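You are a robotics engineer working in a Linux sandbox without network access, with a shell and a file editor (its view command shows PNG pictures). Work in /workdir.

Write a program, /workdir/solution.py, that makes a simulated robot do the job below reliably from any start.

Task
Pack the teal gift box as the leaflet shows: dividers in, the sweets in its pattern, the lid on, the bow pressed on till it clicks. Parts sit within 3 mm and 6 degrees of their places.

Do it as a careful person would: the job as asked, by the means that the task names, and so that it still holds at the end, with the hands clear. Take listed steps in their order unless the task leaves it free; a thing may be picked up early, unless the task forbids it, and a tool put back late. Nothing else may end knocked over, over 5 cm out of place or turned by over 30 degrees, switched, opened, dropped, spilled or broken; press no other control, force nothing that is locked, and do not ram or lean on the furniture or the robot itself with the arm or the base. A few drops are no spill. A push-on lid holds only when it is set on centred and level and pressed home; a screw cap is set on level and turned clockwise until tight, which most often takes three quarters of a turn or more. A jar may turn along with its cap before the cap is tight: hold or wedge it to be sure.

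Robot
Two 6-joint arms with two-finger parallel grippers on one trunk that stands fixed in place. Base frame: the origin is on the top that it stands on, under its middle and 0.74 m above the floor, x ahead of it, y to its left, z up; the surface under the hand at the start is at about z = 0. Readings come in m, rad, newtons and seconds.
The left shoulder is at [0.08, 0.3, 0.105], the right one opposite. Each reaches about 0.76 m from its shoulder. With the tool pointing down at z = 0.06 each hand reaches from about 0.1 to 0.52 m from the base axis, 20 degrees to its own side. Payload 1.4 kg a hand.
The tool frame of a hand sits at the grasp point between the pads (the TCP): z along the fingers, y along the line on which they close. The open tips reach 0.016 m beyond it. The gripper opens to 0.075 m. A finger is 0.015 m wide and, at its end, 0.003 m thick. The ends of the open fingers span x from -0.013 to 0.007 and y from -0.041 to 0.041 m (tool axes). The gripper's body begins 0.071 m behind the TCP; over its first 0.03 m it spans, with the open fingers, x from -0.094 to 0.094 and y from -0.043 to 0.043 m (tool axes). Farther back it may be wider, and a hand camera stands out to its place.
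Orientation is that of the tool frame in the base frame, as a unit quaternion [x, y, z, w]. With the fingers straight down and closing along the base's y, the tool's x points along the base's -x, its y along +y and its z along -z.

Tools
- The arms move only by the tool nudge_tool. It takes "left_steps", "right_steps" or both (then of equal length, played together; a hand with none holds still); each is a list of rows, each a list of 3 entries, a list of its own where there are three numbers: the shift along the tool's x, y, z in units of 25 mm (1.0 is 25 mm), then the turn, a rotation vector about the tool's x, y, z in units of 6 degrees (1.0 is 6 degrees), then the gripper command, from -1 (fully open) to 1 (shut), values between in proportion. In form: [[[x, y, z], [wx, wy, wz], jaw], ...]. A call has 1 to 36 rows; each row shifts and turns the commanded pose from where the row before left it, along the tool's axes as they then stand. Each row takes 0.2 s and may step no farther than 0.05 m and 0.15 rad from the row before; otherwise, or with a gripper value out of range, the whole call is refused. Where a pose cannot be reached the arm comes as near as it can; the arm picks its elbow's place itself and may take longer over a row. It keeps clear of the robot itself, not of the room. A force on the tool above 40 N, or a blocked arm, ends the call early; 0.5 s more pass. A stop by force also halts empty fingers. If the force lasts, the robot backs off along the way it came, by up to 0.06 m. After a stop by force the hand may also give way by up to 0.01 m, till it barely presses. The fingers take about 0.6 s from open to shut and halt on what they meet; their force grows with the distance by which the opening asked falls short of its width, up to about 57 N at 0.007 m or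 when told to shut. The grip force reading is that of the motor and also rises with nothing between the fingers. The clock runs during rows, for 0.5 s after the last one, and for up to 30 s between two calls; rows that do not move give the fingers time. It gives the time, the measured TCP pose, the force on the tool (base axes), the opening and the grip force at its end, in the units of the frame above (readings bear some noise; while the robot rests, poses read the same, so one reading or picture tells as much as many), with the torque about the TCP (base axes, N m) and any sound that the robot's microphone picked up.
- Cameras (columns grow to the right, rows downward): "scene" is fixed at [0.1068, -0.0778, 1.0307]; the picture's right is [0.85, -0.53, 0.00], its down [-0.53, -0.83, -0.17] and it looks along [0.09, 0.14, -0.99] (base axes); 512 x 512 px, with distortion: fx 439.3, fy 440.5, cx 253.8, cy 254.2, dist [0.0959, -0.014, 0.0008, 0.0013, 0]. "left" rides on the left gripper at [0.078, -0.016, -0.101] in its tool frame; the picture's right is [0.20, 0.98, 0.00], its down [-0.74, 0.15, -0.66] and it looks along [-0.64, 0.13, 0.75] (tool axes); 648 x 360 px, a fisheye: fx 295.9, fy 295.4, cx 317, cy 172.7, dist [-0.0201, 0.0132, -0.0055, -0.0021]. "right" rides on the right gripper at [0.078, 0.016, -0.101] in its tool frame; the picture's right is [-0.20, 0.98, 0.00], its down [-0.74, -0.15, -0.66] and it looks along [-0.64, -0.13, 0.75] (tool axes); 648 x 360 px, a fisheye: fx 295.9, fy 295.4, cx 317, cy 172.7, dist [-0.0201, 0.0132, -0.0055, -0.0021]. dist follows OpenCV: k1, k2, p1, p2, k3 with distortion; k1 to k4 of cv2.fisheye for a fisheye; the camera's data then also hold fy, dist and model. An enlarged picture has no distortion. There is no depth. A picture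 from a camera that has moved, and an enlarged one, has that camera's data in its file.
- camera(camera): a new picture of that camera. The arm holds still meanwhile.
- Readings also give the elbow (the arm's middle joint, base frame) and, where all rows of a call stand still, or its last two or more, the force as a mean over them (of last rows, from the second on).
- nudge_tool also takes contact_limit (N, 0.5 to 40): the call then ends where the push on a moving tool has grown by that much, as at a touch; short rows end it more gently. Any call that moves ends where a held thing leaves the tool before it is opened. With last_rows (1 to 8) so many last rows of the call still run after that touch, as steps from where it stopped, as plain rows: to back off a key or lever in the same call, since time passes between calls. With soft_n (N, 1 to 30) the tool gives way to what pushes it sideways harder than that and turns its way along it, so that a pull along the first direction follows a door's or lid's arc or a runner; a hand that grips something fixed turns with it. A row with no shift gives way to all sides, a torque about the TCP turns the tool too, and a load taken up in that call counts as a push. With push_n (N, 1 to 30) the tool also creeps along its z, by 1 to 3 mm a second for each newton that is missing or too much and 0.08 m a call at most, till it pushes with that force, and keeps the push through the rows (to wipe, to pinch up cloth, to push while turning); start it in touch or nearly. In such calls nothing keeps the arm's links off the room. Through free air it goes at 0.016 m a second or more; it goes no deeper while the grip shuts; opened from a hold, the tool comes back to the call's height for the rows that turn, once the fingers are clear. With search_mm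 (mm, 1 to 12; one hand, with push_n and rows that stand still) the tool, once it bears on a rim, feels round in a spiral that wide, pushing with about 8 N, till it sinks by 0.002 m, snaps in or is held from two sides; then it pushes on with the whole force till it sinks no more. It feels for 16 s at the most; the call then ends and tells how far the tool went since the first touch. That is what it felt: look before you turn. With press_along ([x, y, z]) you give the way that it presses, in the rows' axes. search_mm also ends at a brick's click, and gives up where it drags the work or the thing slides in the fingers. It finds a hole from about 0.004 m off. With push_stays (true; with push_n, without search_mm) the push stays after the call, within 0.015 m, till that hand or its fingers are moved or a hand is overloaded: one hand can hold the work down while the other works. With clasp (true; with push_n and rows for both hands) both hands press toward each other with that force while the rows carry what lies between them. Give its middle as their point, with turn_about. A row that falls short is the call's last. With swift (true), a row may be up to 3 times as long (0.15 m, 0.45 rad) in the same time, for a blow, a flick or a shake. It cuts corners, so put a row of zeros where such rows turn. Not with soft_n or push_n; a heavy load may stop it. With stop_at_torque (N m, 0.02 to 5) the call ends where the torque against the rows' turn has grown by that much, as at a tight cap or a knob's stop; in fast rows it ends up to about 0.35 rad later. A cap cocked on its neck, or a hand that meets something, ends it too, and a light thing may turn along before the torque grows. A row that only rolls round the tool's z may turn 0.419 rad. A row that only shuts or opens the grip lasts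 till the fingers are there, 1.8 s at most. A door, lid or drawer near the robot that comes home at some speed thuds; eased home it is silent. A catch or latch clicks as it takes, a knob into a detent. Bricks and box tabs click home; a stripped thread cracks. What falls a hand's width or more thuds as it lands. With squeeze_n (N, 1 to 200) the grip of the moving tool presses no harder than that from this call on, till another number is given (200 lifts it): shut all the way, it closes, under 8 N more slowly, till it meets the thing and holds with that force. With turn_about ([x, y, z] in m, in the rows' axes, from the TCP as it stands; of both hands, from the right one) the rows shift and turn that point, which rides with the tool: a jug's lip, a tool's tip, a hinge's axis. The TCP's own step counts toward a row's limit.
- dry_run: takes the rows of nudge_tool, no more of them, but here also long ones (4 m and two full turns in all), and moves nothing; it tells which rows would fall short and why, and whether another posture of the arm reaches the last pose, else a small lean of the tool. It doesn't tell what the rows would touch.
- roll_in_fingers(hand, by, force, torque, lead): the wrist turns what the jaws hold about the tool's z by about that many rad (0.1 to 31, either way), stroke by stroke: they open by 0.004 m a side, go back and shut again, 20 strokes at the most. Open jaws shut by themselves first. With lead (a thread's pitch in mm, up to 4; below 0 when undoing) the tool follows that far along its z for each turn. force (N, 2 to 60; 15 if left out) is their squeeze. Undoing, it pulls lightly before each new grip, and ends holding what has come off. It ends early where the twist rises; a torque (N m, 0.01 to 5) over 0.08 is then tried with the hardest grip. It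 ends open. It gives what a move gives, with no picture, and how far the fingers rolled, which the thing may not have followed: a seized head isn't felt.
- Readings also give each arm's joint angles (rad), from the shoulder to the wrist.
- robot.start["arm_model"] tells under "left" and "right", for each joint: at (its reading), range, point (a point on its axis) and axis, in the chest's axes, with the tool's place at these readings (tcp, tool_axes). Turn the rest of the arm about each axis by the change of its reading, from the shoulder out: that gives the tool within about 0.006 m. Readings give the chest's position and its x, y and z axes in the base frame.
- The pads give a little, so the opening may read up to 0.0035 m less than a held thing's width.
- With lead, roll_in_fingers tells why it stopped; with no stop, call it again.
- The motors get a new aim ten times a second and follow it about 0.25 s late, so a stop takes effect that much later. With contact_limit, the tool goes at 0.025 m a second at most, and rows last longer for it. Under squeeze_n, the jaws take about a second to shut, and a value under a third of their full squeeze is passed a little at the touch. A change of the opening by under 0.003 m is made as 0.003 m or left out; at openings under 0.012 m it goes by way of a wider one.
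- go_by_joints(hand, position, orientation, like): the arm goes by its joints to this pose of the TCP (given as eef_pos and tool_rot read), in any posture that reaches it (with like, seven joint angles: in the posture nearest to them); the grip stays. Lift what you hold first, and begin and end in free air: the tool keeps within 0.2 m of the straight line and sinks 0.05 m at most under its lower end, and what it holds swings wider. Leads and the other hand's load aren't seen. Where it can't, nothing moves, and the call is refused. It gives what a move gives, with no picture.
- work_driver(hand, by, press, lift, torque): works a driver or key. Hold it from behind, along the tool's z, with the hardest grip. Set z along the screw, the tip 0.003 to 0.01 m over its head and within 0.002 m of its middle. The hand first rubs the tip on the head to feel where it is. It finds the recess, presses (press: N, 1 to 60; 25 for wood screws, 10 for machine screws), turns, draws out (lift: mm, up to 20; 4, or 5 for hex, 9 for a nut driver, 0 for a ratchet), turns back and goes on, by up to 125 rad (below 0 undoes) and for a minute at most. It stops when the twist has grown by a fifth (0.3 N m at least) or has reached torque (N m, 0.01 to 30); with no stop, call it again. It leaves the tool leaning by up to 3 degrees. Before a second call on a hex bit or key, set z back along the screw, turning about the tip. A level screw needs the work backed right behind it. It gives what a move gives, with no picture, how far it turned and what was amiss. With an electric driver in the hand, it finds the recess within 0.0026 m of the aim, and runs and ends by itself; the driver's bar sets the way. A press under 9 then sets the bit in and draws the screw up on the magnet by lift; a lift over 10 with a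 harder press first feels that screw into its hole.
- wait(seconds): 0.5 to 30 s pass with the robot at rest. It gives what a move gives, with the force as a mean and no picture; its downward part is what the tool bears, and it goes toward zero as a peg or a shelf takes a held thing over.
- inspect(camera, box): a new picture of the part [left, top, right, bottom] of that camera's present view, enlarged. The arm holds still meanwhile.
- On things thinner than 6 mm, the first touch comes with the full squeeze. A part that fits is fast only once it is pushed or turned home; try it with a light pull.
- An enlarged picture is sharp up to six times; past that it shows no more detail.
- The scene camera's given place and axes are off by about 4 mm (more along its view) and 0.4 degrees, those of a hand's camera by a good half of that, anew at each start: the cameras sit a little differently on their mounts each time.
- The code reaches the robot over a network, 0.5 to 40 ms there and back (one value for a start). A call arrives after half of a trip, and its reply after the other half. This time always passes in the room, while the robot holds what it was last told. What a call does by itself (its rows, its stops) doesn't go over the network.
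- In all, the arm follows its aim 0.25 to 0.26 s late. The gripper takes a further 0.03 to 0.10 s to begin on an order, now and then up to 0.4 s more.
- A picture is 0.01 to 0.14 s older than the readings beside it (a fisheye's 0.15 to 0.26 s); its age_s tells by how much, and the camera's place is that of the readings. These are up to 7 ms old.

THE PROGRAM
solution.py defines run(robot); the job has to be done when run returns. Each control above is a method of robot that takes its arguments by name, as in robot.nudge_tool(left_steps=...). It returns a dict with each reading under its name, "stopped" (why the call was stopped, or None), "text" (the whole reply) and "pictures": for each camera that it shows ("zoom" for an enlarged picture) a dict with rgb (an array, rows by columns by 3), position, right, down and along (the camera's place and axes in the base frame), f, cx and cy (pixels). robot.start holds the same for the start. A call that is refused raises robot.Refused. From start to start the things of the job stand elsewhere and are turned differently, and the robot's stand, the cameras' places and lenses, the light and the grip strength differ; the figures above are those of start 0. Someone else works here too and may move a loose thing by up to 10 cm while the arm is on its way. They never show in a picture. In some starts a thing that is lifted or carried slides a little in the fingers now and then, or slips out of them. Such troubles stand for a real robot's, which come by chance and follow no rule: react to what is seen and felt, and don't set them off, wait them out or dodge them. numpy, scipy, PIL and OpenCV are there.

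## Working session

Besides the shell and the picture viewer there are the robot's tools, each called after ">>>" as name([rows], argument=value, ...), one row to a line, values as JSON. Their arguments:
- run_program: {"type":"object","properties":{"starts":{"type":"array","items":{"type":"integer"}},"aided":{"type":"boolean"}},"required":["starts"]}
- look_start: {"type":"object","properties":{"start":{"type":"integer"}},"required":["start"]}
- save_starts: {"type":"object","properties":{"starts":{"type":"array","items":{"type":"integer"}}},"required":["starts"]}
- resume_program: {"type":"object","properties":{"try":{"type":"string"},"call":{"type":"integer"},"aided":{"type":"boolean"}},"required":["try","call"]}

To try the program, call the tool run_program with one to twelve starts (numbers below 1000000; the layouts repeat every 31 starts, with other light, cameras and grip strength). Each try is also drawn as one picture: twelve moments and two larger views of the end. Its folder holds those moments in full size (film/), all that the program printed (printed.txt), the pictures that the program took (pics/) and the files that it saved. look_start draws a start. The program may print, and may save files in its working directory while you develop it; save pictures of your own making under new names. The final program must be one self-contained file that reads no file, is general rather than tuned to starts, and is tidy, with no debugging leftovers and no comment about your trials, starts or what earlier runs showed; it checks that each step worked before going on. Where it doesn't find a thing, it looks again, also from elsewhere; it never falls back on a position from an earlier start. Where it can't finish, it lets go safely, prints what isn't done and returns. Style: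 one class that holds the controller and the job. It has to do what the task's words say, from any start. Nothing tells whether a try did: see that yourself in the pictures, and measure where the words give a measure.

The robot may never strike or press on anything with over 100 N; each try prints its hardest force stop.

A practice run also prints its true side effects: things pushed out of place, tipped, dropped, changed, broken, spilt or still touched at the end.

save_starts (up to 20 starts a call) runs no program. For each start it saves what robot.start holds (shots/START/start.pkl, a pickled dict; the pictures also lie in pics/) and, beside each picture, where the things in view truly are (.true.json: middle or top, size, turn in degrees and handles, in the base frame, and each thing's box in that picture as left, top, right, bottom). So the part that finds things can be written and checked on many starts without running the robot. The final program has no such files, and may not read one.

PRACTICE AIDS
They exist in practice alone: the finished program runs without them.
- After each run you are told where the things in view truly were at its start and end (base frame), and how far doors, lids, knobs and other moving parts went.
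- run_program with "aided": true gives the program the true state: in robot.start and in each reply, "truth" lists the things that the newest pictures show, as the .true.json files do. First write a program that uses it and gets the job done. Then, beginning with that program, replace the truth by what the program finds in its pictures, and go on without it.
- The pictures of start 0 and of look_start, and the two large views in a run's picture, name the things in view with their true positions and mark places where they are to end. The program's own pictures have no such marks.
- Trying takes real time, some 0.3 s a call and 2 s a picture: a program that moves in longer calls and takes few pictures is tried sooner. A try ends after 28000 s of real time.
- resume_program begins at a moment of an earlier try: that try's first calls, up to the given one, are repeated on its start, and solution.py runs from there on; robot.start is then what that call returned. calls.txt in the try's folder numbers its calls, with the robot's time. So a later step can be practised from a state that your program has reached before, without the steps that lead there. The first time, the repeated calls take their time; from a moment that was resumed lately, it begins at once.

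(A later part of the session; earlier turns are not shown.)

```bash
cd /workdir && sed -n 1,520p src/g_job.py
```

```text
    # ------------------------------------------------------------ finding things

    def view_pose(self, hand, point, roll=0.0, height=0.09):
        """A pose within reach from which the hand's camera sees a point, or None.

        The hand stays short of a far point; at a near one it turns aside and goes a little beyond.
        """
        facing, side = self.facing(hand, point), np.copysign(70 * DEG, roll)
        short = [(back, roll * max(0, 1 - back / 0.12), lean) for back in np.arange(0, 0.3, 0.02) for lean in (0, 12, 24)]
        beyond = [(-back, turn, lean) for turn in (roll, side, -side) for back in (0, 0.02, 0.04, 0.06)
                  for lean in (0, -12) if back * np.cos(turn) < 0.025]
        near = norm(point[:2] - self.arms[hand].chain["points"][0, :2]) < 0.2
        for back, turn, lean in beyond if near else short:
            spot = point[:2] - back * np.array([np.cos(facing), np.sin(facing)])
            goal = pointing_down(np.r_[spot, height], facing + turn, lean * DEG)
            if self.strain(hand, goal, 0) < CRAMPED:
                return goal
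        return None

    def add_view(self, name, pictures):
        """Keeps pictures for the finders, masked where they show the robot or the dividers that are already in."""
        for picture in pictures:
            known = placed(self.in_camera(name, "box"), self.contents() * self.kind.slender)
            picture["hidden"] = shadow(picture, self.blockers(name) + known)
        if name != "scene" or not self.views or self.views[-1].name != "scene":
            self.views.append(SimpleNamespace(name=name, pictures=[], gone=[]))
        self.views[-1].pictures += pictures
        self.views[-1].finds = {}

    def view_from_above(self, stance):
        """Takes enlarged pictures of the whole table, with the arms swung aside."""
        self.park(*HANDS, stance=stance)
        lens = self.robot.start["pictures"]["scene"]
        table = np.stack(np.meshgrid(np.linspace(0.08, 0.52, 12), np.linspace(-0.55, 0.7, 32), 0), -1)
        pixels = project(lens, apply(inv(self.camera("scene")), table.reshape(-1, 3)))
        size = int(0.36 * lens["rgb"].shape[0])
        corners = itertools.product(np.linspace(0, lens["rgb"].shape[0] - size, 3).astype(int), repeat=2)
        self.add_view("scene", [self.picture("scene", np.r_[corner, np.add(corner, size)].tolist()) for corner in corners
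                                if (np.abs(pixels - corner - size / 2).max(1) < 0.42 * size).any()])

    def view_from_hand(self, hand):
        """Takes pictures of the table with a free hand's camera, from places that differ a little each time."""
        if hand == self.holder:
            return
        self.set_jaw(hand, FULL_OPENING)
        foot, pictures = self.arms[hand].chain["points"][0], []
        side = np.sign(foot[1])
        for ahead, outward, yaw in TOUR:
            goals = (pointing_down((foot[0] + ahead + dx, foot[1] + side * (outward + dy), 0.135), side * (yaw + turn) * DEG)
                     for dx, dy, turn in self.random.uniform((-0.02, -0.03, -25), (0.01, 0, 25), (12, 3)))
            if self.go(hand, next((goal for goal in goals if self.strain(hand, goal, 0) < CRAMPED), None)):
                pictures.append(self.picture(hand))
                self.add_view(hand, pictures[-1:])
        self.add_view(hand, pictures)

    def forget_views(self):
        self.views, self.looks = [], 0

    def finds(self, finder, name):
        """What the present views show of this name, less what has been taken since."""
        found = []
        for view in self.views:
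            if finder not in view.finds:
                for picture in view.pictures * (view.name == "scene"):
                    picture["camera"] = self.camera("scene")
                view.finds[finder] = finder(view.pictures)
            for T in view.finds[finder][name]:
                if all(norm(gap(T, other)[:2]) > 0.018 for other in found + view.gone):
                    found.append(T)
        return found

    def search(self, finder, name, count=1, wanted=lambda T: True):
        """Finds things of a name, in ever more thorough looks over the table till there are that many."""
        looks = [(self.view_from_above, 0), (self.view_from_above, 1)] + [(self.view_from_hand, h) for h in HANDS]
        while True:
            found = list(filter(wanted, self.finds(finder, name)))
            self.note("search", name=name, looks=self.looks, found=np.array([T[:2, 3] * 1e3 for T in found]).round().tolist())  #dev
            if len(found) >= count or self.looks == len(looks):
                return found
            look, argument = looks[self.looks]
            look(argument)
            self.looks += 1

    def packed_sweets(self):
        return [at for kind, at in self.packed if kind.shape is SWEET]

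    def nearer_hand(self, T):
        return "left" if T[1, 3] > 0 else "right"

    def in_box(self, T, margin=0.0):
        return (np.abs(apply(inv(self.estimate("box")), T[:3, 3])[:2]) - margin < (0.1, 0.077)).all()

    def strayed(self, T):
        """Whether a part lies elsewhere than those of its kind first did."""
        return bool(self.homes) and all(norm(gap(T, home)[:2]) > 0.015 for home in self.homes)

    def perched(self, T):
        """Whether a part at this pose may have fallen onto the box."""
        return bool(self.lost) and self.strayed(T) and self.in_box(T, self.kind.perch[0] * MM)

    def strays_in_cells(self):
        """The poses of the cells that hold a sweet which was not packed there, from a few looks into the box."""
        cells = [cell for cell in CELLS if all(norm(gap(cell, at)[:2]) > 0.02 for at in self.packed_sweets())]
        hand, filled = self.nearer_hand(self.estimate("box")), []
        self.set_jaw(hand, FULL_OPENING)
        for roll in np.radians([0, 60, -60]):
            if cells and self.go(hand, self.view_pose(hand, self.estimate("box")[:3, 3], roll, 0.11)):
                if self.sight_box(hand, self.wide_picture(hand)):
                    picture, box = self.picture(hand), self.in_camera(hand, "box")
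                    answers = [cell_is_filled(picture, box @ cell, self.in_the_way(hand)) for cell in cells]
                    self.note("cells", share=[cell_is_filled(picture, box @ cell, self.in_the_way(hand)) is not None and int(100 * cell_is_filled.last) for cell in cells])  #dev
                    filled += [cell for cell, answer in zip(cells, answers) if answer]
                    cells = [cell for cell, answer in zip(cells, answers) if answer is None]
        return [self.estimate("box") @ cell for cell in filled]

    def loose_parts(self, count):
        """Where parts of the present kind lie that are not yet packed; any that fell into the box come first.

        What is found at the robot's own feet, or where two close looks showed nothing, is no part.
        """
        def unpacked(T):
            if norm(self.posts - T[:2, 3]).min() < 0.075 or sum(norm(gap(T, M)[:2]) < 0.02 for M in self.mirages) > 1:
                return False
            if self.kind.shape is not SWEET:
                return not self.in_box(T) or self.perched(T)
            return all(norm(gap(self.estimate("box") @ at, T)[:2]) > 0.025 for at in self.packed_sweets())

        strays = list(filter(unpacked, self.strays_in_cells())) if self.lost and self.kind.shape is SWEET else []
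        if strays:
            return strays
        found = self.search(self.kind.finder, self.kind.name, count, unpacked)
        if not found and self.lost and self.kind.slender:
            found = list(filter(unpacked, self.finds(find_fallen_dividers, self.kind.name)))[:1]
        found = [raised(T, self.perched(T) * self.kind.perch[1] * MM) for T in found or filter(unpacked, self.lost)]
        return [T for T in found if self.in_box(T) and self.setbacks(None, T) < 4] or found

    def locate_box(self):
        """Finds the box anew, wherever it is, and keeps its ends as they were; a laden arm may have to make way."""
        self.forget_views()
        found = self.search(find_box, "box")
        if not found:
            self.put_back()
            self.forget_views()
            found = self.search(find_box, "box")
        if not found:
            raise Unfinished("the box is not to be found")
        yaw = yaw_of(self.estimate("box") if self.box_home is None else self.box_home)
        T = flat(*found[0][:2, 3], yaw + wrap(yaw_of(found[0]) - yaw, np.pi))
        self.assume("box", T, spread((10, 10, 0.3), (0.05, 0.05, 3)))
        self.sight("scene", [self.enlarged("scene", T[:3, 3], 0.16)], "box", BOX, self.teal())
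        if self.box_home is None:
            self.box_home = flat(*T[:2, 3], yaw_of(T))

    # ------------------------------------------------------------ close looks

    def wide_picture(self, hand):
        return self.picture(hand, [144, 0, 504, 360])

    def contents(self):
        """The solids that stand in the box, in its frame."""
        return [s for kind, place in self.packed for s in placed(place, kind.shape)]

    def in_the_way(self, hand):
        """What may hide a sweet from a hand's camera, in that camera's frame."""
        return self.blockers(hand) + placed(self.in_camera(hand, "box"), BOX_WALLS + self.contents())

    def lid_is_on(self):
        return any(kind.name == "lid" for kind, _ in self.packed)

    def teal(self):
        """The box's colour, which is paler where it may be seen through the lid."""
        return "veiled teal" if self.kind.name in ("lid", "bow") else "teal"

    def sight_box(self, hand, wide):
        """Measures the box, which may have been nudged since the last look; by its lid once that is on."""
        self.doubt("box", spread((0.2, 0.2, 0), (0, 0, 0.1)))
        slack = spread((6, 6, 0), (0, 0, 3))
        if self.lid_is_on():
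            return self.sight(hand, [wide], "box", placed(flat(0, 0, 0, FLANGE), LID_LINES), "trim", BOX_WALLS, slack)
        sweets = [s for at in self.packed_sweets() for s in placed(at, SWEET)]
        return self.sight(hand, [self.picture(hand), wide], "box", BOX, self.teal(), sweets, slack)

    def part_pose(self):
        return self.estimate("part") if self.holder is None else self.tool(self.holder) @ self.estimate("part")

    def toppled(self):
        return tilt_of(self.part_pose()) > 45 * DEG

    def sight_part(self, hand, wide=None, any_yaw=False):
        """Measures the part by each of its marks; the last mark decides whether it was seen."""
        for solids, colour, close in self.kind.marks:
            middle = apply(self.part_pose(), corners_of(solids).mean(0))
            picture = self.enlarged(hand, middle, 0.07) if close else wide or self.wide_picture(hand)
            if any_yaw and self.kind.yaw_step and solids is self.kind.marks[-1][0]:
                self.find_yaw(hand, picture, solids, colour)
            seen = self.sight(hand, [picture], "part", solids, colour, BOX_WALLS + self.contents(),
                              slack=self.kind.slides_within if self.holder else None)
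        if seen and solids is SWEET and not (self.holder or self.toppled()):
            T = self.in_camera(hand, "part")
            seen = (flavour_at(picture, apply(T, UP * BALL)) == self.kind.name
                    and grain_mismatch(picture, T, self.in_the_way(hand)) < 0.25)
            self.note("flavour", ok=seen, rgb=np.array(flavour_at.last), m=grain_mismatch(picture, T, self.in_the_way(hand)))  #dev
        return seen

    def sight_loose(self, hand):
        """Measures a part that is to be taken, and the box too if the fingers must go into one of its cells."""
        if self.kind.shape is SWEET and self.in_box(self.estimate("part")):
            self.sight_box(hand, self.wide_picture(hand))
        return self.sight_part(hand)

    def find_yaw(self, hand, picture, solids, colour):
        """Tries every yaw of the part, and starts its estimate anew from the best."""
        step, angles, tries = self.kind.yaw_step, self.read_angles(hand), []
        guess, _, prior = self.forecast(lambda state: self.in_camera(hand, "part", angles, state))
        for turn in (flat(0, 0, yaw * DEG) for yaw in range(0, 180, step)):
            axes = np.kron(np.eye(2), turn[:3, :3])
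            doubt = 2 * axes.T @ prior @ axes + spread(1.4, (0.5, 0.5, step / 2))
            tries.append(search_outline(picture, solids, colour, guess @ turn, doubt, self.blockers(hand), 1000))
        T = self.camera(hand) @ max(tries, key=lambda pair: pair[0])[1]
        if self.strayed(T):
            self.assume("part", T, spread(2, 2))
        else:
            self.assume("part", flat(*T[:2, 3], yaw_of(T)), spread((2, 2, 0.5), (0.1, 0.1, 2)))

    def sweet_lies(self, hand, T):
        """The scores and poses in the hand's camera of the ways in which a sweet may lie there; upright first."""
        lies = [flat(0, 0, heading * DEG) @ pose(turn=(0, tilt * DEG, 0)) @ pose(-UP * BALL)
                for heading, tilt in [*itertools.product(range(0, 360, 30), (70, 115)), (0, 175)]]
        picture = self.enlarged(hand, apply(T, UP * BALL), 0.07)
        eye, blockers = inv(self.camera(hand)), self.in_the_way(hand)
        fits = [fit_outline([picture], SWEET, "rough", eye @ T, spread((7, 7, 2), 0.1), blockers)]
        for guess in eye @ pose(apply(inv(eye) @ fits[0].pose, UP * BALL)) @ lies:
            fits.append(refine_outline([picture], SWEET, "rough", guess, spread(3, (12, 5, 0.1)), blockers, guess))
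        return [(fit.share - 1.5 * grain_mismatch(picture, fit.pose, blockers) + 0.1 * (fit is fits[0]), fit.pose)
                for fit in fits]

    def divider_lies(self, hand, T):
        """The same for a divider, which may stand or lie on either face."""
        picture, blockers, lies = self.wide_picture(hand), self.in_the_way(hand), []
        line = inv(self.camera(hand)) @ flat(*apply(T, UP * 0.009)[:2], yaw_of(T), 0.015)
        for turn in (pose(turn=(roll * DEG, 0, 0)) for roll in (0, 90, -90)):
            axes = np.kron(np.eye(2), turn[:3, :3])
            doubt = axes.T @ spread((8, 6, 10), (12, 5, 3)) @ axes
            fit = fit_outline([picture], self.kind.shape, "gold", line @ turn @ pose(-UP * 0.009), doubt, blockers)
            self.note("fit", fit=vars(fit), guess=line @ turn @ pose(-UP * 0.009), prior=doubt, colour="gold", pictures=[picture], solids=self.kind.shape, blockers=blockers)  #dev
            lies.append((fit.share, fit.pose))
        return lies

    def find_lie(self, hand, lies, doubt):
        """Tries the ways in which the part may lie, in views from three sides, and starts its estimate anew from the best."""
        T, views = self.estimate("part"), []
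        for roll in np.radians([0, 70, -70]):
            if not roll or self.go(hand, self.view_pose(hand, T[:3, 3], roll, T[2, 3] + 0.075)):
                views.append([(score, self.camera(hand) @ lie) for score, lie in lies(hand, T)])
                upright, *others = (score for score, _ in views[-1])
< truncated lines 257-272 >
...w(hand, opening)
                    self.go(hand, self.view_pose(hand, self.estimate("box")[:3, 3], roll))
                    wide = self.wide_picture(hand)
                    self.sight_fingers(hand, wide)
                    sighted += self.sight_box(hand, wide)
            self.locate_box()
            shift = step_of(inv(before) @ self.in_camera("scene", "box"))
            self.note("calibrated", sighted=sighted, shift=np.r_[shift[:3] * 1e3, shift[3:] / DEG])  #dev
            if sighted >= 5 - attempt and norm(shift[:2]) < 4 * MM and abs(shift[5]) < 2 * DEG:
                return

    # ------------------------------------------------------------ planning

    def elbow_room(self, hand, T):
        """How far the hand at this pose is from the arms' shoulders and the camera's pole."""
        corners = apply(T, HAND_CORNERS * (1, 1 if hand == "left" else -1, 1))
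        needed = np.interp(corners[:, 2], (0.095, 0.14, 0.19), (0.068, 0.052, 0.03))
        return (norm(corners[:, None, :2] - self.posts).min(1) - needed).min()

    def strain(self, hand, T, clearance=0.04):
        """How awkward it is to hold the tool at a pose and this far above it; infinite if it cannot be.

        A pose so near to the robot itself that the arm may decline it costs CRAMPED or more.
        """
        chain = self.arms[hand].chain
        roll = abs(wrap(yaw_of(T) + np.pi - self.facing(hand, T[:3, 3])))
        space = self.elbow_room(hand, T)
        if roll > 2.3 or space < -0.012 or not 0.08 < norm(T[:2, 3] - chain["points"][0, :2]) < 0.62:
            return np.inf
        low = self.angles_for(hand, T)
        room = min(joint_room(chain, low), joint_room(chain, self.angles_for(hand, raised(T, clearance))))
        if room < 0.06:
            return np.inf
        space = min(space, self.elbow_room(hand, forward(chain, low)[0]))
        return 6 * max(0, 0.25 - room) + 0.1 * roll + 70 * max(0, 0.03 - space) + CRAMPED * (space < 0.008)

    def easiest(self, hand, T, turns, grasp):
        """Among the turned poses that are alike for a part, the easiest to reach, with its strain."""
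        facing = self.facing(hand, T[:3, 3]) + np.pi
        options = sorted((T @ flat(0, 0, 2 * np.pi * k / turns) for k in range(turns)),
                         key=lambda option: abs(wrap(yaw_of(option @ grasp) - facing)))
        best = (np.inf, options[0])
        for option in options[:max(2, turns // 2)]:
            tool = option @ grasp
            cost = self.strain(hand, tool) + self.setbacks(hand, tool) + self.pinch(tool, self.kind.parting + 1.5)
            best = min(best, (cost, option), key=lambda pair: pair[0])
            if cost < 0.15:
                break
        return best

    def setbacks(self, hand, T):
        """The cost of a tool pose near which tries have failed; the more alike, the higher."""
        steps = [(other == hand, gap(T, tried), tried[:3, 1]) for other, tried in self.failures]
        return sum(1 + same * (1 + 2 * (norm(step[3:]) < 0.1)) + 2 * (abs(T[:3, 1] @ across) > 0.98)
                   for same, step, across in steps if norm(step[:2]) < 0.02)

    def into_cell(self, T, opening):
        """A tool pose at a sweet, shifted till fingers at this opening in mm go into its cell; and the room they lack."""
        if self.kind.shape is not SWEET or not self.in_box(T):
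            return T, 0.0
        half, box = (opening / 2 + 3.3) * MM, self.estimate("box")
        corners = apply(inv(box) @ T, [(x, y, FINGER_TIP) for x in (-0.0073, 0.0063) for y in (-half, half)])[:, :2]
        corners += wrap(corners.mean(0) - (PITCH / 2, 0), PITCH) - corners.mean(0)
        low, high = -0.0213 - corners.min(0), 0.0213 - corners.max(0)
        shift = np.where(low < high, np.minimum(np.maximum(0, low), high), (low + high) / 2)
        return moved(T, box[:3, :2] @ shift), max(0, *(low - high))

    def pinch(self, T, opening):
        """The cost of a tool pose at a sweet, for what the fingers lack of room beside it."""
        shifted, lack = self.into_cell(T, opening)
        return (0.3 * norm(gap(shifted, T)[:3]) + lack) / MM

    def ways(self, sources, places):
        """For each source and each place in the box's frame, the easiest way to carry the part there."""
        kind = self.kind
        ways = [[SimpleNamespace(cost=np.inf) for _ in places] for _ in sources]
        for lean, hand, (x, yaw) in itertools.product(np.radians([0, 10, -10, 19, -19, 27]), HANDS, kind.holds):
            toll = 1.5 * abs(lean) + 0.006 * max(0, x) + 0.3 * (kind.name == "bow" and yaw % 45 > 0)
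            if max(way.cost for row in ways for way in row) <= toll or (lean < 0 and x > 50):
                continue
            low_end = pose((3 * MM * np.sign(lean), 0, FINGER_TIP))
            grasp = pointing_down((x * MM, 0, kind.tips * MM), yaw * DEG, lean) @ inv(low_end)
            picks = [self.easiest(hand, T, kind.turns[0], grasp) for T in sources]
            puts = [self.easiest(hand, self.estimate("box") @ place, kind.turns[1], grasp) for place in places]
            for (i, pick), (j, put) in itertools.product(enumerate(picks), enumerate(puts)):
                cost = pick[0] + put[0] + toll + 2 * norm(gap(pick[1], put[1])[3:]) * (kind.name == "lid")
                if cost < ways[i][j].cost:
                    ways[i][j] = SimpleNamespace(cost=cost, hand=hand, grasp=grasp, source=pick[1], goal=put[1],
                                                 place=places[j])
        return ways

    def choose(self, sources, places):
        """The way to the first place that can be served, with the parts shared out best; None if none can."""
        ways = self.ways(sources, places)
        costs = np.minimum([[way.cost for way in row] for row in ways], 100)
        pairs = [(j, i) for i, j in zip(*optimize.linear_sum_assignment(costs)) if costs[i, j] < 100]
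        return ways[min(pairs)[1]][min(pairs)[0]] if pairs else None

    # ------------------------------------------------------------ taking and placing

    def settle(self, hand, aim, hover, look, tolerance):
        """Hovers over the pose that aim gives, looking and correcting till the tool is right above it."""
        for attempt in range(6):
            if not (self.go(hand, raised(aim(), hover * MM)) and look()):
                return False
            miss = gap(raised(aim(), hover * MM), self.tool(hand))
            error = norm(miss[:2]) / MM + self.kind.radius * norm(miss[3:]) + 0.2 * abs(miss[2]) / MM
            self.note("settle", miss=np.r_[miss[:3] * 1e3, miss[3:] / DEG], error=error)  #dev
            if error < tolerance * (1 + 0.2 * attempt):
                return True
        return False

    def stand_off(self, hand, T, back, up):
        """Moves to a look at where the tool is to go, from behind and above as far as there is room."""
        for shift in (back, back / 2, 0):
            goal = moved(T, shift * flat(0, 0, yaw_of(T))[:3, 0] + up * UP)
            if self.strain(hand, goal, 0) < (CRAMPED if shift == 0 else 1.2):
                return self.go(hand, goal)
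        return self.go(hand, raised(T, 0.04))

    def view_part(self, hand, T, roll=0.0):
        """Moves to a look at a part at this pose; a slender one is seen from its side."""
        if self.kind.slender:
            across = wrap(yaw_of(T) + np.pi / 2 - self.facing(hand, T[:3, 3]), np.pi)
            roll = across - np.clip(across, -30 * DEG, 30 * DEG) + roll / 2
        return self.go(hand, self.view_pose(hand, T[:3, 3], roll, T[2, 3] + (self.kind.top + 45) * MM))

    def expect(self, T, doubt):
        """Starts the part's estimate at a pose; one that has strayed from where it first lay may lie on something."""
        self.assume("part", T, doubt * self.kind.found_within)
        if self.perched(T) or (self.strayed(T) and not self.in_box(T)):
            self.doubt("part", doubt * self.kind.strays_within)

    def spot(self, way):
        """Looks from a distance whether the part is where it was found, and how it lies."""
        hand = way.hand
        self.expect(way.source, 1.0)
        self.set_jaw(hand, FULL_OPENING)
        if not ((self.kind.slender and self.view_part(hand, way.source))
                or self.stand_off(hand, way.source @ way.grasp, 0.04, 0.045)):
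            return False
        seen = self.sight_part(hand, any_yaw=True)
        if self.kind.shape is SWEET and (self.share < 0.8 or not seen) and (self.share > 0.3 or self.in_box(way.source)):
            self.find_lie(hand, self.sweet_lies, spread(2, (4, 4, 0.1)))
            return self.sight_part(hand)
        if self.kind.slender and self.lost and (self.share < 0.7 or self.strayed(way.source)):
            self.find_lie(hand, self.divider_lies, spread(3, (12, 3, 3)))
            return self.sight_part(hand) and self.view_part(hand, self.estimate("part")) and self.sight_part(hand)
        return seen

    def holds(self, hand):
        return hand == self.holder and self.opening(hand) > 0.6 * self.kind.width[0] * MM

    def take(self, way):
        """Picks the part up; tells whether it is in the hand.

        A sweet is taken by its ball. A grip that is too wide lies on its paper cup and is made anew higher up.
        """
        hand, kind, arm = way.hand, self.kind, self.arms[way.hand]
        self.expect(way.source, 0.5)

        def aim():
            T = raised(self.estimate("part") @ way.grasp, arm.shallow * (kind.shape is SWEET))
            return self.into_cell(T, kind.parting)[0]

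        for _ in range(3):
            self.set_jaw(hand, (kind.parting if self.in_box(way.source) else kind.opening) * MM)
            if not self.settle(hand, aim, kind.top - kind.tips + 9, lambda: self.sight_loose(hand), 1.8):
                return False
            if self.lower(hand, aim(), 0.006) > 4 * MM:
                self.rise(hand)
                return False
            self.note("down", miss=gap(aim(), self.tool(hand))[:3] * 1e3, part=self.estimate("part"), F=self.reading[hand + "_force"])  #dev
            self.close_on(way)
            width = self.opening(hand) / MM
            if kind.width[0] < width < kind.width[1] and self.rise(hand) and self.holds(hand):
                return True
            self.release(hand)
            if kind.shape is not SWEET or kind.width[0] < width < kind.width[1]:
                return False
            arm.shallow = np.clip(arm.shallow + np.sign(width - kind.width[1]) * 1.5 * MM, -1.5 * MM, 3 * MM)
        return False

    def close_on(self, way):
        """Shuts the fingers on the part, which centres it between them."""
        hand, tips = way.hand, apply(way.grasp, (0, 0, FINGER_TIP))
        self.grip(hand, 0, squeeze_n=self.kind.squeeze)
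        held = inv(self.tool(hand)) @ self.estimate("part")
        turn = pose(turn=(0, rotvec(held @ way.grasp)[1], 0)) @ inv(way.grasp)
        self.assume("part", pose(apply(held, tips) * (1, 0, 1), turn[:3, :3]) @ pose(-tips), self.kind.held_within)
        self.holder, self.origin = hand, self.arms[hand].aim
        self.note("grip", opening=self.opening(hand) * 1e3, F=self.reading[hand + "_grip_force"], held=self.estimate("part") @ way.grasp)  #dev

    def rise(self, hand):
        return self.glide(hand, raised(self.tool(hand, self.arms[hand].aim), 0.03))

    def release(self, hand):
        """Lets go and draws the hand straight up; the part is then looked for where it was left."""
        self.assume("part", self.part_pose(), self.kind.lands_within)
        self.holder = None
        self.grip(hand, max(self.kind.parting * MM, self.opening(hand) + 6 * MM), squeeze_n=200)
        self.rise(hand)

    def way_to_turn(self, turn):
        """The easiest way to take a toppled sweet across its cup and set it down turned toward upright by so much.

        Where the fingers have no room for that, they take it from another side and only bring it to a vacant spot.
        It is best laid down in line with the arm, which can then turn it further.
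        """
        T, ways = self.estimate("part"), []
        hold, here = pose((0, 0, 5 * MM - FINGER_TIP)), flat(*apply(T, UP * 0.013)[:2], 0, lowest(T, SWEET))
        others = self.finds(self.kind.finder, self.kind.name)
        vacant = [spot for spot in self.vacant if all(norm(gap(spot, other)[:2]) > 0.03 for other in others)][-3:] or [here]
        square = yaw_of(self.estimate("box")) if self.in_box(T) else heading_of(T)
        grips = [(heading_of(T) + (90 - 90 * side) * DEG, bias * DEG, side * turn)
                 for side in (1, -1) for bias in (0, 7, -7, 14)]
        grips += [(square + yaw * DEG, bias * DEG, 0) for yaw in range(0, 360, 45) for bias in (0, 15, -15)]
        for hand, (yaw, bias, swing) in itertools.product(HANDS, grips):
            pick = pointing_down(apply(T, UP * 0.013), yaw, bias - swing / 2) @ hold
            toll = (self.strain(hand, pick) + self.setbacks(hand, pick) + self.pinch(pick, CELL_OPENING)
                    + 4 * abs(bias) + 1.8 * (not swing))
            grounds = vacant + [here] * (swing != 0 and not self.in_box(T))
            for ground, roll in itertools.product(grounds, np.radians([0, 45, -45, 80, -80, 110, -110])):
                middle = ground[:3, 3] + UP * 0.016
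                put = pointing_down(middle, self.facing(hand, middle) + roll, bias + swing / 2) @ hold
                askew = abs(np.sin(roll + heading_of(T) - yaw)) + self.random.uniform(0, 0.3)
                ways.append(SimpleNamespace(cost=toll + askew + (toll < np.inf and self.strain(hand, put)), hand=hand,
                                            grasp=inv(T) @ pick, put=put, ground=ground[2, 3], turn=abs(swing)))
        return min(ways, key=lambda way: way.cost)

    def turn_up(self):
        """Turns a toppled sweet toward upright, and gives the pose at which to look for it next.

        The wrist cannot lean far enough to do that in one go: a sweet that lies on its ball
        is laid on the side of its cup, and from there it is set on its base. Where a finger
        lands on a sweet that lies against a wall, closing a little rolls the sweet clear.
        """
        tilt, ground = tilt_of(self.estimate("part")), lowest(self.estimate("part"), SWEET)
        way = self.way_to_turn(min(tilt - (75 if tilt > 90 * DEG else 14) * DEG, 58 * DEG))
        hand = way.hand
        self.note("turn", hand=way.hand, cost=way.cost, turn=way.turn / DEG, tilt=tilt / DEG, heading=heading_of(self.estimate("part")) / DEG, ground=ground * 1e3, put=way.put[:3, 3] * 1e3)  #dev

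        def aim():
            return self.into_cell(self.estimate("part") @ way.grasp, CELL_OPENING)[0]

        self.set_jaw(hand, (CELL_OPENING if self.in_box(aim()) else self.kind.opening) * MM)
        if way.cost == np.inf or not self.settle(hand, aim, 32, lambda: self.sight_loose(hand), 2 - self.in_box(aim())):
            self.failures.append((hand, aim()))
        elif self.lower(hand, aim(), 0.006) > 7 * MM:
```

```bash
cd /workdir && sed -n 255,275p src/g_job.py; echo ......; sed -n 520,853p src/g_job.py
```

```text
                views.append([(score, self.camera(hand) @ lie) for score, lie in lies(hand, T)])
                upright, *others = (score for score, _ in views[-1])
                self.note("lie", upright=upright, best=max(others))  #dev
                if upright > max(0.55, *others) + 0.1:
                    break
        best = max(zip(*views), key=lambda lie: sum(score for score, _ in lie))
        T = max(best, key=lambda view: view[0])[1]
        self.assume("part", T, doubt if tilt_of(T) > 45 * DEG else self.kind.found_within)

    def calibrate(self):
        """Learns the arms' errors from their fingers and from views of the box; anew if the box moved meanwhile."""
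        for attempt in range(4):
            self.start_filter()
            self.locate_box()
            before, sighted = self.in_camera("scene", "box"), 0
            for hand in HANDS[::-1]:
                for roll, opening in ((0, FULL_OPENING), (-75 * DEG, 0.03), (75 * DEG, 0.055)):
                    self.set_jaw(hand, opening)
                    self.go(hand, self.view_pose(hand, self.estimate("box")[:3, 3], roll))
                    wide = self.wide_picture(hand)
                    self.sight_fingers(hand, wide)
......
        elif self.lower(hand, aim(), 0.006) > 7 * MM:
            self.note("blocked", miss=gap(aim(), self.tool(hand))[:3] * 1e3)  #dev
            self.failures.append((hand, aim()))
            self.grip(hand, 0.024, squeeze_n=self.kind.squeeze)
            self.rise(hand)
        else:
            self.close_on(way)
            self.doubt("part", spread(1, (8, 8, 0)))
            if self.rise(hand) and self.go(hand, raised(way.put, 0.025)) and self.holds(hand):
                self.sight_part(hand)
                T, ground = self.part_pose(), way.ground
                self.note("turned", tilt=tilt_of(T) / DEG, held=self.estimate("part") @ way.grasp)  #dev
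                rest = unit(np.cross(T[:3, 2], UP)) * np.clip(tilt_of(T) - tilt + way.turn, -8 * DEG, 8 * DEG)
                self.go(hand, turned_about(self.tool(hand), apply(T, UP * BALL), rest))
                self.lower(hand, raised(self.tool(hand), ground - lowest(self.part_pose(), SWEET) - 2 * MM), 0.004)
                self.note("set", tilt=tilt_of(self.part_pose()) / DEG, over=(lowest(self.part_pose(), SWEET) - ground) * 1e3)  #dev
            else:
                self.failures.append((hand, self.tool(hand, self.origin)))
            self.release(hand)
        return flat(*apply(self.estimate("part"), UP * BALL)[:2], 0, ground)

    def edge_way(self, hand):
        """The easiest way to take a fallen divider by its edges, at a spot where the fingers have room."""
        ways = []
        for T, x in itertools.product((self.estimate("part"), self.estimate("part") @ flat(0, 0, np.pi)), (0, -18, -36)):
            line = flat(*apply(T, UP * 0.009)[:2], yaw_of(T), apply(T, UP * 0.009)[2]) @ pose(turn=(0, -np.arcsin(T[2, 0]), 0))
            pick = line @ tips_at((x * MM, 0, -0.0027 - 0.009 * abs(T[2, 2])), 0)
            spots = apply(inv(self.estimate("box")) @ pick, [(a, b, FINGER_TIP - 0.002) for a in (-0.008, 0, 0.007)
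                                                             for b in (-0.018, -0.015, -0.012, 0.012, 0.015, 0.018)])
            blocked = (first_hit(BOX_WALLS + self.contents(), spots.mean(0) + UP, unit(spots - spots.mean(0) - UP)) < 1).any()
            ways.append(SimpleNamespace(cost=self.strain(hand, pick) + self.setbacks(hand, pick) + 5 * blocked - 0.005 * x,
                                        hand=hand, source=T, grasp=inv(T) @ pick, x=x * MM))
        return min(ways, key=lambda way: way.cost)

    def hand_over(self, hand, grasp):
        """Passes the held divider to the other hand, which takes it with this grasp; tells whether that worked."""
        self.assume("part", self.part_pose(), spread(3, 2))
        self.giver, self.holder = self.holder, None
        self.set_jaw(hand, self.kind.opening * MM)

        def aim(back=0.0):
            return self.estimate("part") @ grasp @ pose((0, 0, -back))

        near = all(self.go(hand, aim(back)) and self.sight_part(hand) for back in (0.04, 0.025, 0.025))
        self.note("near", ok=near, miss=gap(aim(0.025), self.tool(hand)) * np.r_[[1e3] * 3, [57.3] * 3])  #dev
        if near and self.glide(hand, aim()):
            self.close_on(SimpleNamespace(hand=hand, grasp=grasp))
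        passed = self.holds(hand)
        if not passed:
            self.assume("part", inv(self.tool(self.giver)) @ self.estimate("part"), self.kind.held_within)
            hand, self.holder, self.giver = self.giver, self.giver, hand
        self.grip(self.giver, 0.032, squeeze_n=200)
        self.glide(self.giver, self.tool(self.giver) @ pose((0, 0, -0.035)))
        self.giver = None
        return passed and self.holds(hand)

    def stand_up(self, way):
        """Gets a fallen divider upright into the hand that is to put it in; tells whether it did.

        That hand lifts it by its edges and holds it out. The other takes its end, turns it and passes it back.
        """
        kind, hand, other = self.kind, way.hand, HANDS[way.hand == "left"]
        edge, self.kind = self.edge_way(hand), kind.fallen
        self.note("edge", cost=edge.cost, x=edge.x * 1e3, source=edge.source)  #dev
        self.failures.append((hand, edge.source @ edge.grasp))
        taken = edge.cost < np.inf and self.take(edge)
        self.kind, origin, side = kind, self.origin, 1 if hand == "left" else -1
        line = flat(0.28, 0.12 * side, -95 * side * DEG, 0.1) @ pose(turn=(0, -20 * DEG, 0))
        grasps = [tips_at((kind.holds[0][0] * MM, 0, kind.tips * MM), 0, lean * DEG) for lean in (0, 10, -10, 19, -19)]
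        grasp = min(grasps, key=lambda G: self.easiest(hand, way.goal, 2, G)[0] + 1.5 * abs(G[0, 2]))
        done = (taken and self.go(hand, line @ tips_at((edge.x, 0, -0.003), 0)) and self.holds(hand) and self.sight_part(hand)
                and self.hand_over(other, tips_at(((kind.radius - 13) * MM, 0, 0.007), np.pi, 65 * DEG))
                and self.go(other, line @ pose(-UP * 0.009) @ inv(self.estimate("part"))) and self.sight_part(other)
                and self.hand_over(hand, grasp))
        self.forget_views()
        if self.holder:
            self.origin = origin if self.holder == hand else self.arms[other].aim
        if taken and not done:
            self.give_up_part()
        return done

    def put_back(self):
        """Sets what a hand still holds down where it was taken from, and lets go."""
        hand = self.holder
        if hand and self.holds(hand):
            self.go(hand, raised(self.tool(hand, self.origin), 0.04))
            self.lower(hand, self.tool(hand, self.origin), 0.006)
        if hand:
            self.release(hand)

    def put(self, hand, place):
        """Sets the held part down at a place that is given in the box's frame; tells whether it did.

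        A part that meets something on its way down is lifted and aimed anew. A divider that has
        caught on the box's wall tips the wrist, and is then aimed away from the end that stayed up.
        """
        kind, sighted, aside = self.kind, SimpleNamespace(box=True), np.zeros(3)

        def aim():
            return moved(self.estimate("box") @ place, aside) @ inv(self.estimate("part"))

        def look():
            wide = self.wide_picture(hand)
            sighted.box = self.sight_box(hand, wide)
            self.doubt("part", kind.held_within / 9)
            return sighted.box and self.holds(hand) and self.sight_part(hand, wide)

        self.doubt("part", kind.held_within)
        for _ in range(5):
            place = inv(self.estimate("box")) @ self.easiest(
                hand, self.estimate("box") @ place, kind.turns[1], inv(self.estimate("part")))[1]
            if (self.stand_off(hand, aim(), 0.02, (kind.entry + 12) * MM) and look()
                    and self.settle(hand, aim, kind.entry, look, 1.0)):
                self.note("held", held=self.estimate("part"), opening=self.opening(hand) * 1e3)  #dev
                if self.seat(hand, aim()):
                    self.release(hand)
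                    return True
                if kind.slender:
                    _, across, _ = axes = (self.estimate("box") @ place)[:3, :3].T
                    aside += np.sign(gap(self.tool(hand), aim())[3:] @ across) * 1.5 * MM * axes[0]
                elif kind.shape is SWEET:
                    self.failures.append((hand, aim()))
                self.glide(hand, raised(aim(), kind.entry * MM))
            else:
                self.failures.append((hand, aim()))
            if self.holds(hand) and not sighted.box:
                self.locate_box()
            if not self.holds(hand):
                return False
        return False

    def seat(self, hand, goal):
        """Lowers the held part, presses it home if it needs that, and tells whether it went all the way."""
        self.clicked = False
        height = self.lower(hand, raised(goal, -0.5 * MM), 0.004)
        self.note("down", miss=gap(goal, self.tool(hand))[:3] * 1e3, F=self.reading[hand + "_force"])  #dev
        for force in self.kind.presses:
            if height < 7 * MM and not self.clicked:
                self.press(hand, force)
                self.note("pressed", miss=gap(goal, self.tool(hand))[:3] * 1e3, F=self.reading[hand + "_force"][2], clicked=self.clicked)  #dev
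        return self.clicked if self.kind.name == "bow" else gap(self.tool(hand), goal)[2] < 4.5 * MM

    def check(self, hand, place):
        """Looks at the part that was just set down: None if it is not seen, else whether it sits well."""
        kind, left_at = self.kind, inv(self.estimate("box")) @ self.estimate("part")
        if kind.shape is SWEET:
            left_at = flat(*left_at[:2, 3], 0, FLOOR)
        self.set_jaw(hand, FULL_OPENING if kind.name == "bow" else 0.06)
        sits = None
        for attempt, roll in enumerate((0, 50 * DEG, -50 * DEG)):
            if attempt or kind.slender:
                self.view_part(hand, self.estimate("box") @ place, roll)
            else:
                self.go(hand, self.tool(hand))
            wide = self.wide_picture(hand)
            if not self.sight_box(hand, wide):
                self.locate_box()
                continue
            if sits is None:
                self.assume("part", self.estimate("box") @ left_at, (1 + 3 * attempt) * kind.lands_within)
            if self.sight_part(hand, wide):
                miss = step_of(inv(self.estimate("box") @ place) @ self.estimate("part")) / MM
                tilt = np.arccos(min(1.0, self.estimate("part")[2, 2]))
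                self.note("check", miss=miss[:3], tilt=tilt / DEG)  #dev
                if norm(miss[:2]) < kind.leeway[0] and abs(miss[2]) + kind.radius * tilt < kind.leeway[1]:
                    return True
                if sits is False:
                    break
                sits = False
        return sits

    def fetch(self, sources, places):
        """Picks up one of the parts; gives the way by which it goes to one of the places, or None if that fails."""
        way = self.choose(sources, places) if sources else None
        if way is None:
            self.mirages = []
            return None
        for view in self.views:
            view.gone.append(way.source)
        self.note("plan", kind=self.kind.name, hand=way.hand, cost=way.cost, grasp=way.grasp, source=way.source, index=way.place[:2, 3] * 1e3)  #dev
        for _ in range(7):
            if not self.spot(way):
                self.mirages.append(way.source)
                break
            toppled = self.toppled()
            if toppled and self.kind.slender:
                if self.stand_up(way):
                    return way
                break
            source = self.turn_up() if toppled else self.estimate("part")
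            tried, way = way, self.choose([source], [way.place])
            if way and toppled:
                continue
            if not (way and self.take(way)):
                way = way or tried
                break
            if self.kind.shape is SWEET and not (self.lost or self.in_box(source)):
                self.vacant.append(source)
            return way
        self.failures.append((way.hand, way.source @ way.grasp))
        return None

    def true_up(self, hand, place):
        """Checks the part that stands at a place, and sets it anew till it sits well; tells whether it is there."""
        for attempt in range(4):
            sits = self.check(hand, place)
            if sits is None and self.kind.name != "bow":
                return False
            way = None if sits is not False or attempt == 3 or self.kind.name == "bow" else self.choose([self.estimate("part")], [place])
            if way is None:
                break
            hand = way.hand
            self.note("plan", kind=self.kind.name, hand=way.hand, cost=way.cost, grasp=way.grasp, source=way.source, index=-1)  #dev
            if not self.take(way):
                self.failures.append((hand, way.source @ way.grasp))
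            elif not self.put(hand, place):
                return False
        if sits is False:
            self.faults.append(f"a {self.kind.name} part does not sit quite in its place")
        self.packed.append((self.kind, inv(self.estimate("box")) @ self.estimate("part")))
        return True

    def give_up_part(self):
        """Frees the hand after a failed try, and notes where a part was last known to be."""
        self.put_back()
        T = self.estimate("part")
        self.lost, self.upset = [flat(*T[:2, 3], yaw_of(T))], True

    def review(self):
        """Looks at each packed sweet again after something has fallen, and sets right those that were knocked."""
        self.upset = False
        for index in [k for k, (kind, _) in enumerate(self.packed) if kind.shape is SWEET][::-1]:
            self.kind, at = self.packed.pop(index)
            place = min(self.kind.places, key=lambda cell: norm(gap(cell, at)[:2]))
            T = self.estimate("box") @ at
            hand = self.nearer_hand(T)
            self.view_part(hand, T)
            self.assume("part", T, self.kind.lands_within)
            if not self.true_up(hand, place):
                self.give_up_part()

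    def open_places(self, kind):
        return [place for place in kind.places
                if all(other is not kind or norm(gap(place, at)[:2]) > 0.02 for other, at in self.packed)]

    def bring_box_back(self):
        """Draws the box back to where it first stood, by its wall; beside an empty cell if that can be."""
        holds = [(x * PITCH, side * 0.071, 0) for x in (-1.5, -0.5, 0.5, 1.5) for side in (-1, 1)]
        holds += [(side * 0.0945, y * PITCH, 90) for y in (-1, 0, 1) for side in (-1, 1)]
        ways = []
        for hand, (x, y, yaw), back, lean in itertools.product(HANDS, holds, (0, 180), (0, 12, -12)):
            grasp = pointing_down((x, y, 0.018), (yaw + back) * DEG, lean * DEG) @ pose((0, 0, -FINGER_TIP))
            crowded = any(norm(at[:2, 3] - (x, y)) < 0.03 for at in self.packed_sweets())
            cost = sum(self.strain(hand, T @ grasp) for T in (self.estimate("box"), self.box_home))
            ways.append((cost + self.setbacks(hand, self.estimate("box") @ grasp) + 0.05 * abs(lean) + 3 * crowded, hand, grasp))
        cost, hand, grasp = min(ways, key=lambda way: way[0])
        self.note("shift", hand=hand, cost=cost, grasp=grasp, box=self.estimate("box"), home=self.box_home)  #dev

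        def aim():
            return self.estimate("box") @ grasp

        self.failures.append((hand, aim()))
        self.set_jaw(hand, 0.013)
        if cost < np.inf and self.settle(hand, aim, 25, lambda: self.sight_box(hand, self.wide_picture(hand)), 1.5):
            if self.lower(hand, aim(), 0.006) < 3 * MM:
                self.grip(hand, 0, squeeze_n=200)
                self.note("wall", opening=self.opening(hand) * 1e3)  #dev
                self.glide(hand, raised(self.box_home @ grasp, MM))
                self.grip(hand, 0.013)
            self.rise(hand)
        self.upset = True
        self.locate_box()

    def pack_one(self):
        """Brings a part of the present kind to one of its places; tells whether it did.

        A lid that fell onto the box is first laid back where it lay before, so that the sweets can be seen.
        """
        places = self.open_places(self.kind)
        sources = self.loose_parts(len(places))
        if (sources and norm(gap(self.estimate("box"), self.box_home)[:2]) > 0.025 and not self.lid_is_on()
                and max(min(way.cost for way in ways) for ways in zip(*self.ways(sources, places))) > CRAMPED):
            self.bring_box_back()
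        lifting_off = self.kind.name == "lid" and any(map(self.perched, sources))
        way = self.fetch(sources, [inv(self.estimate("box")) @ self.homes[0]] if lifting_off else places)
        if way is None:
            return False
        if lifting_off:
            self.origin = self.angles_for(way.hand, way.goal @ way.grasp)
        else:
            if self.kind.name == "lid":
                self.homes = [way.source]
            if self.put(way.hand, way.place) and self.true_up(way.hand, way.place):
                return True
        self.give_up_part()
        return False

    def pack_all(self, kind):
        """Brings a part of this kind to each of its open places; leaves off where the sweets must be seen to first.

        After a failure the table is looked over anew, unless a find has merely turned out to be no part.
        """
        self.kind, self.failures, self.mirages, self.homes, self.lost = kind, [], [], [], []
        self.homes = self.loose_parts(len(self.open_places(kind)))
        for _ in range(3 * len(kind.places) + 10):
            if kind.name == "lid" and self.upset and not any(map(self.perched, self.loose_parts(1))):
                return self.review()
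            mirages = len(self.mirages)
            if not self.pack_one() and len(self.mirages) <= mirages:
                self.note("failed")  #dev
                self.forget_views()
            if not self.open_places(kind):
                return
        raise Unfinished(f"{len(self.open_places(kind))} of the {kind.name} parts could not be placed")

    def pack(self):
        """Does the whole job; where it cannot, it lets go and says what is left undone."""
        try:
            self.calibrate()
            for kind in STEPS * 6:
                if kind is next(filter(self.open_places, STEPS), None):
                    self.pack_all(kind)
        except (Unfinished, self.robot.Refused) as trouble:
            self.faults.append(str(trouble))
            for hand in HANDS:
                self.rebase(hand)
            self.put_back()
        self.park(*HANDS)
        self.faults += [f"{kind.name} not packed" for kind in filter(self.open_places, STEPS)]
        print("Not done: " + "; ".join(self.faults) if self.faults else "The gift box is packed.")


def run(robot):
    GiftBoxPacker(robot).pack()
```

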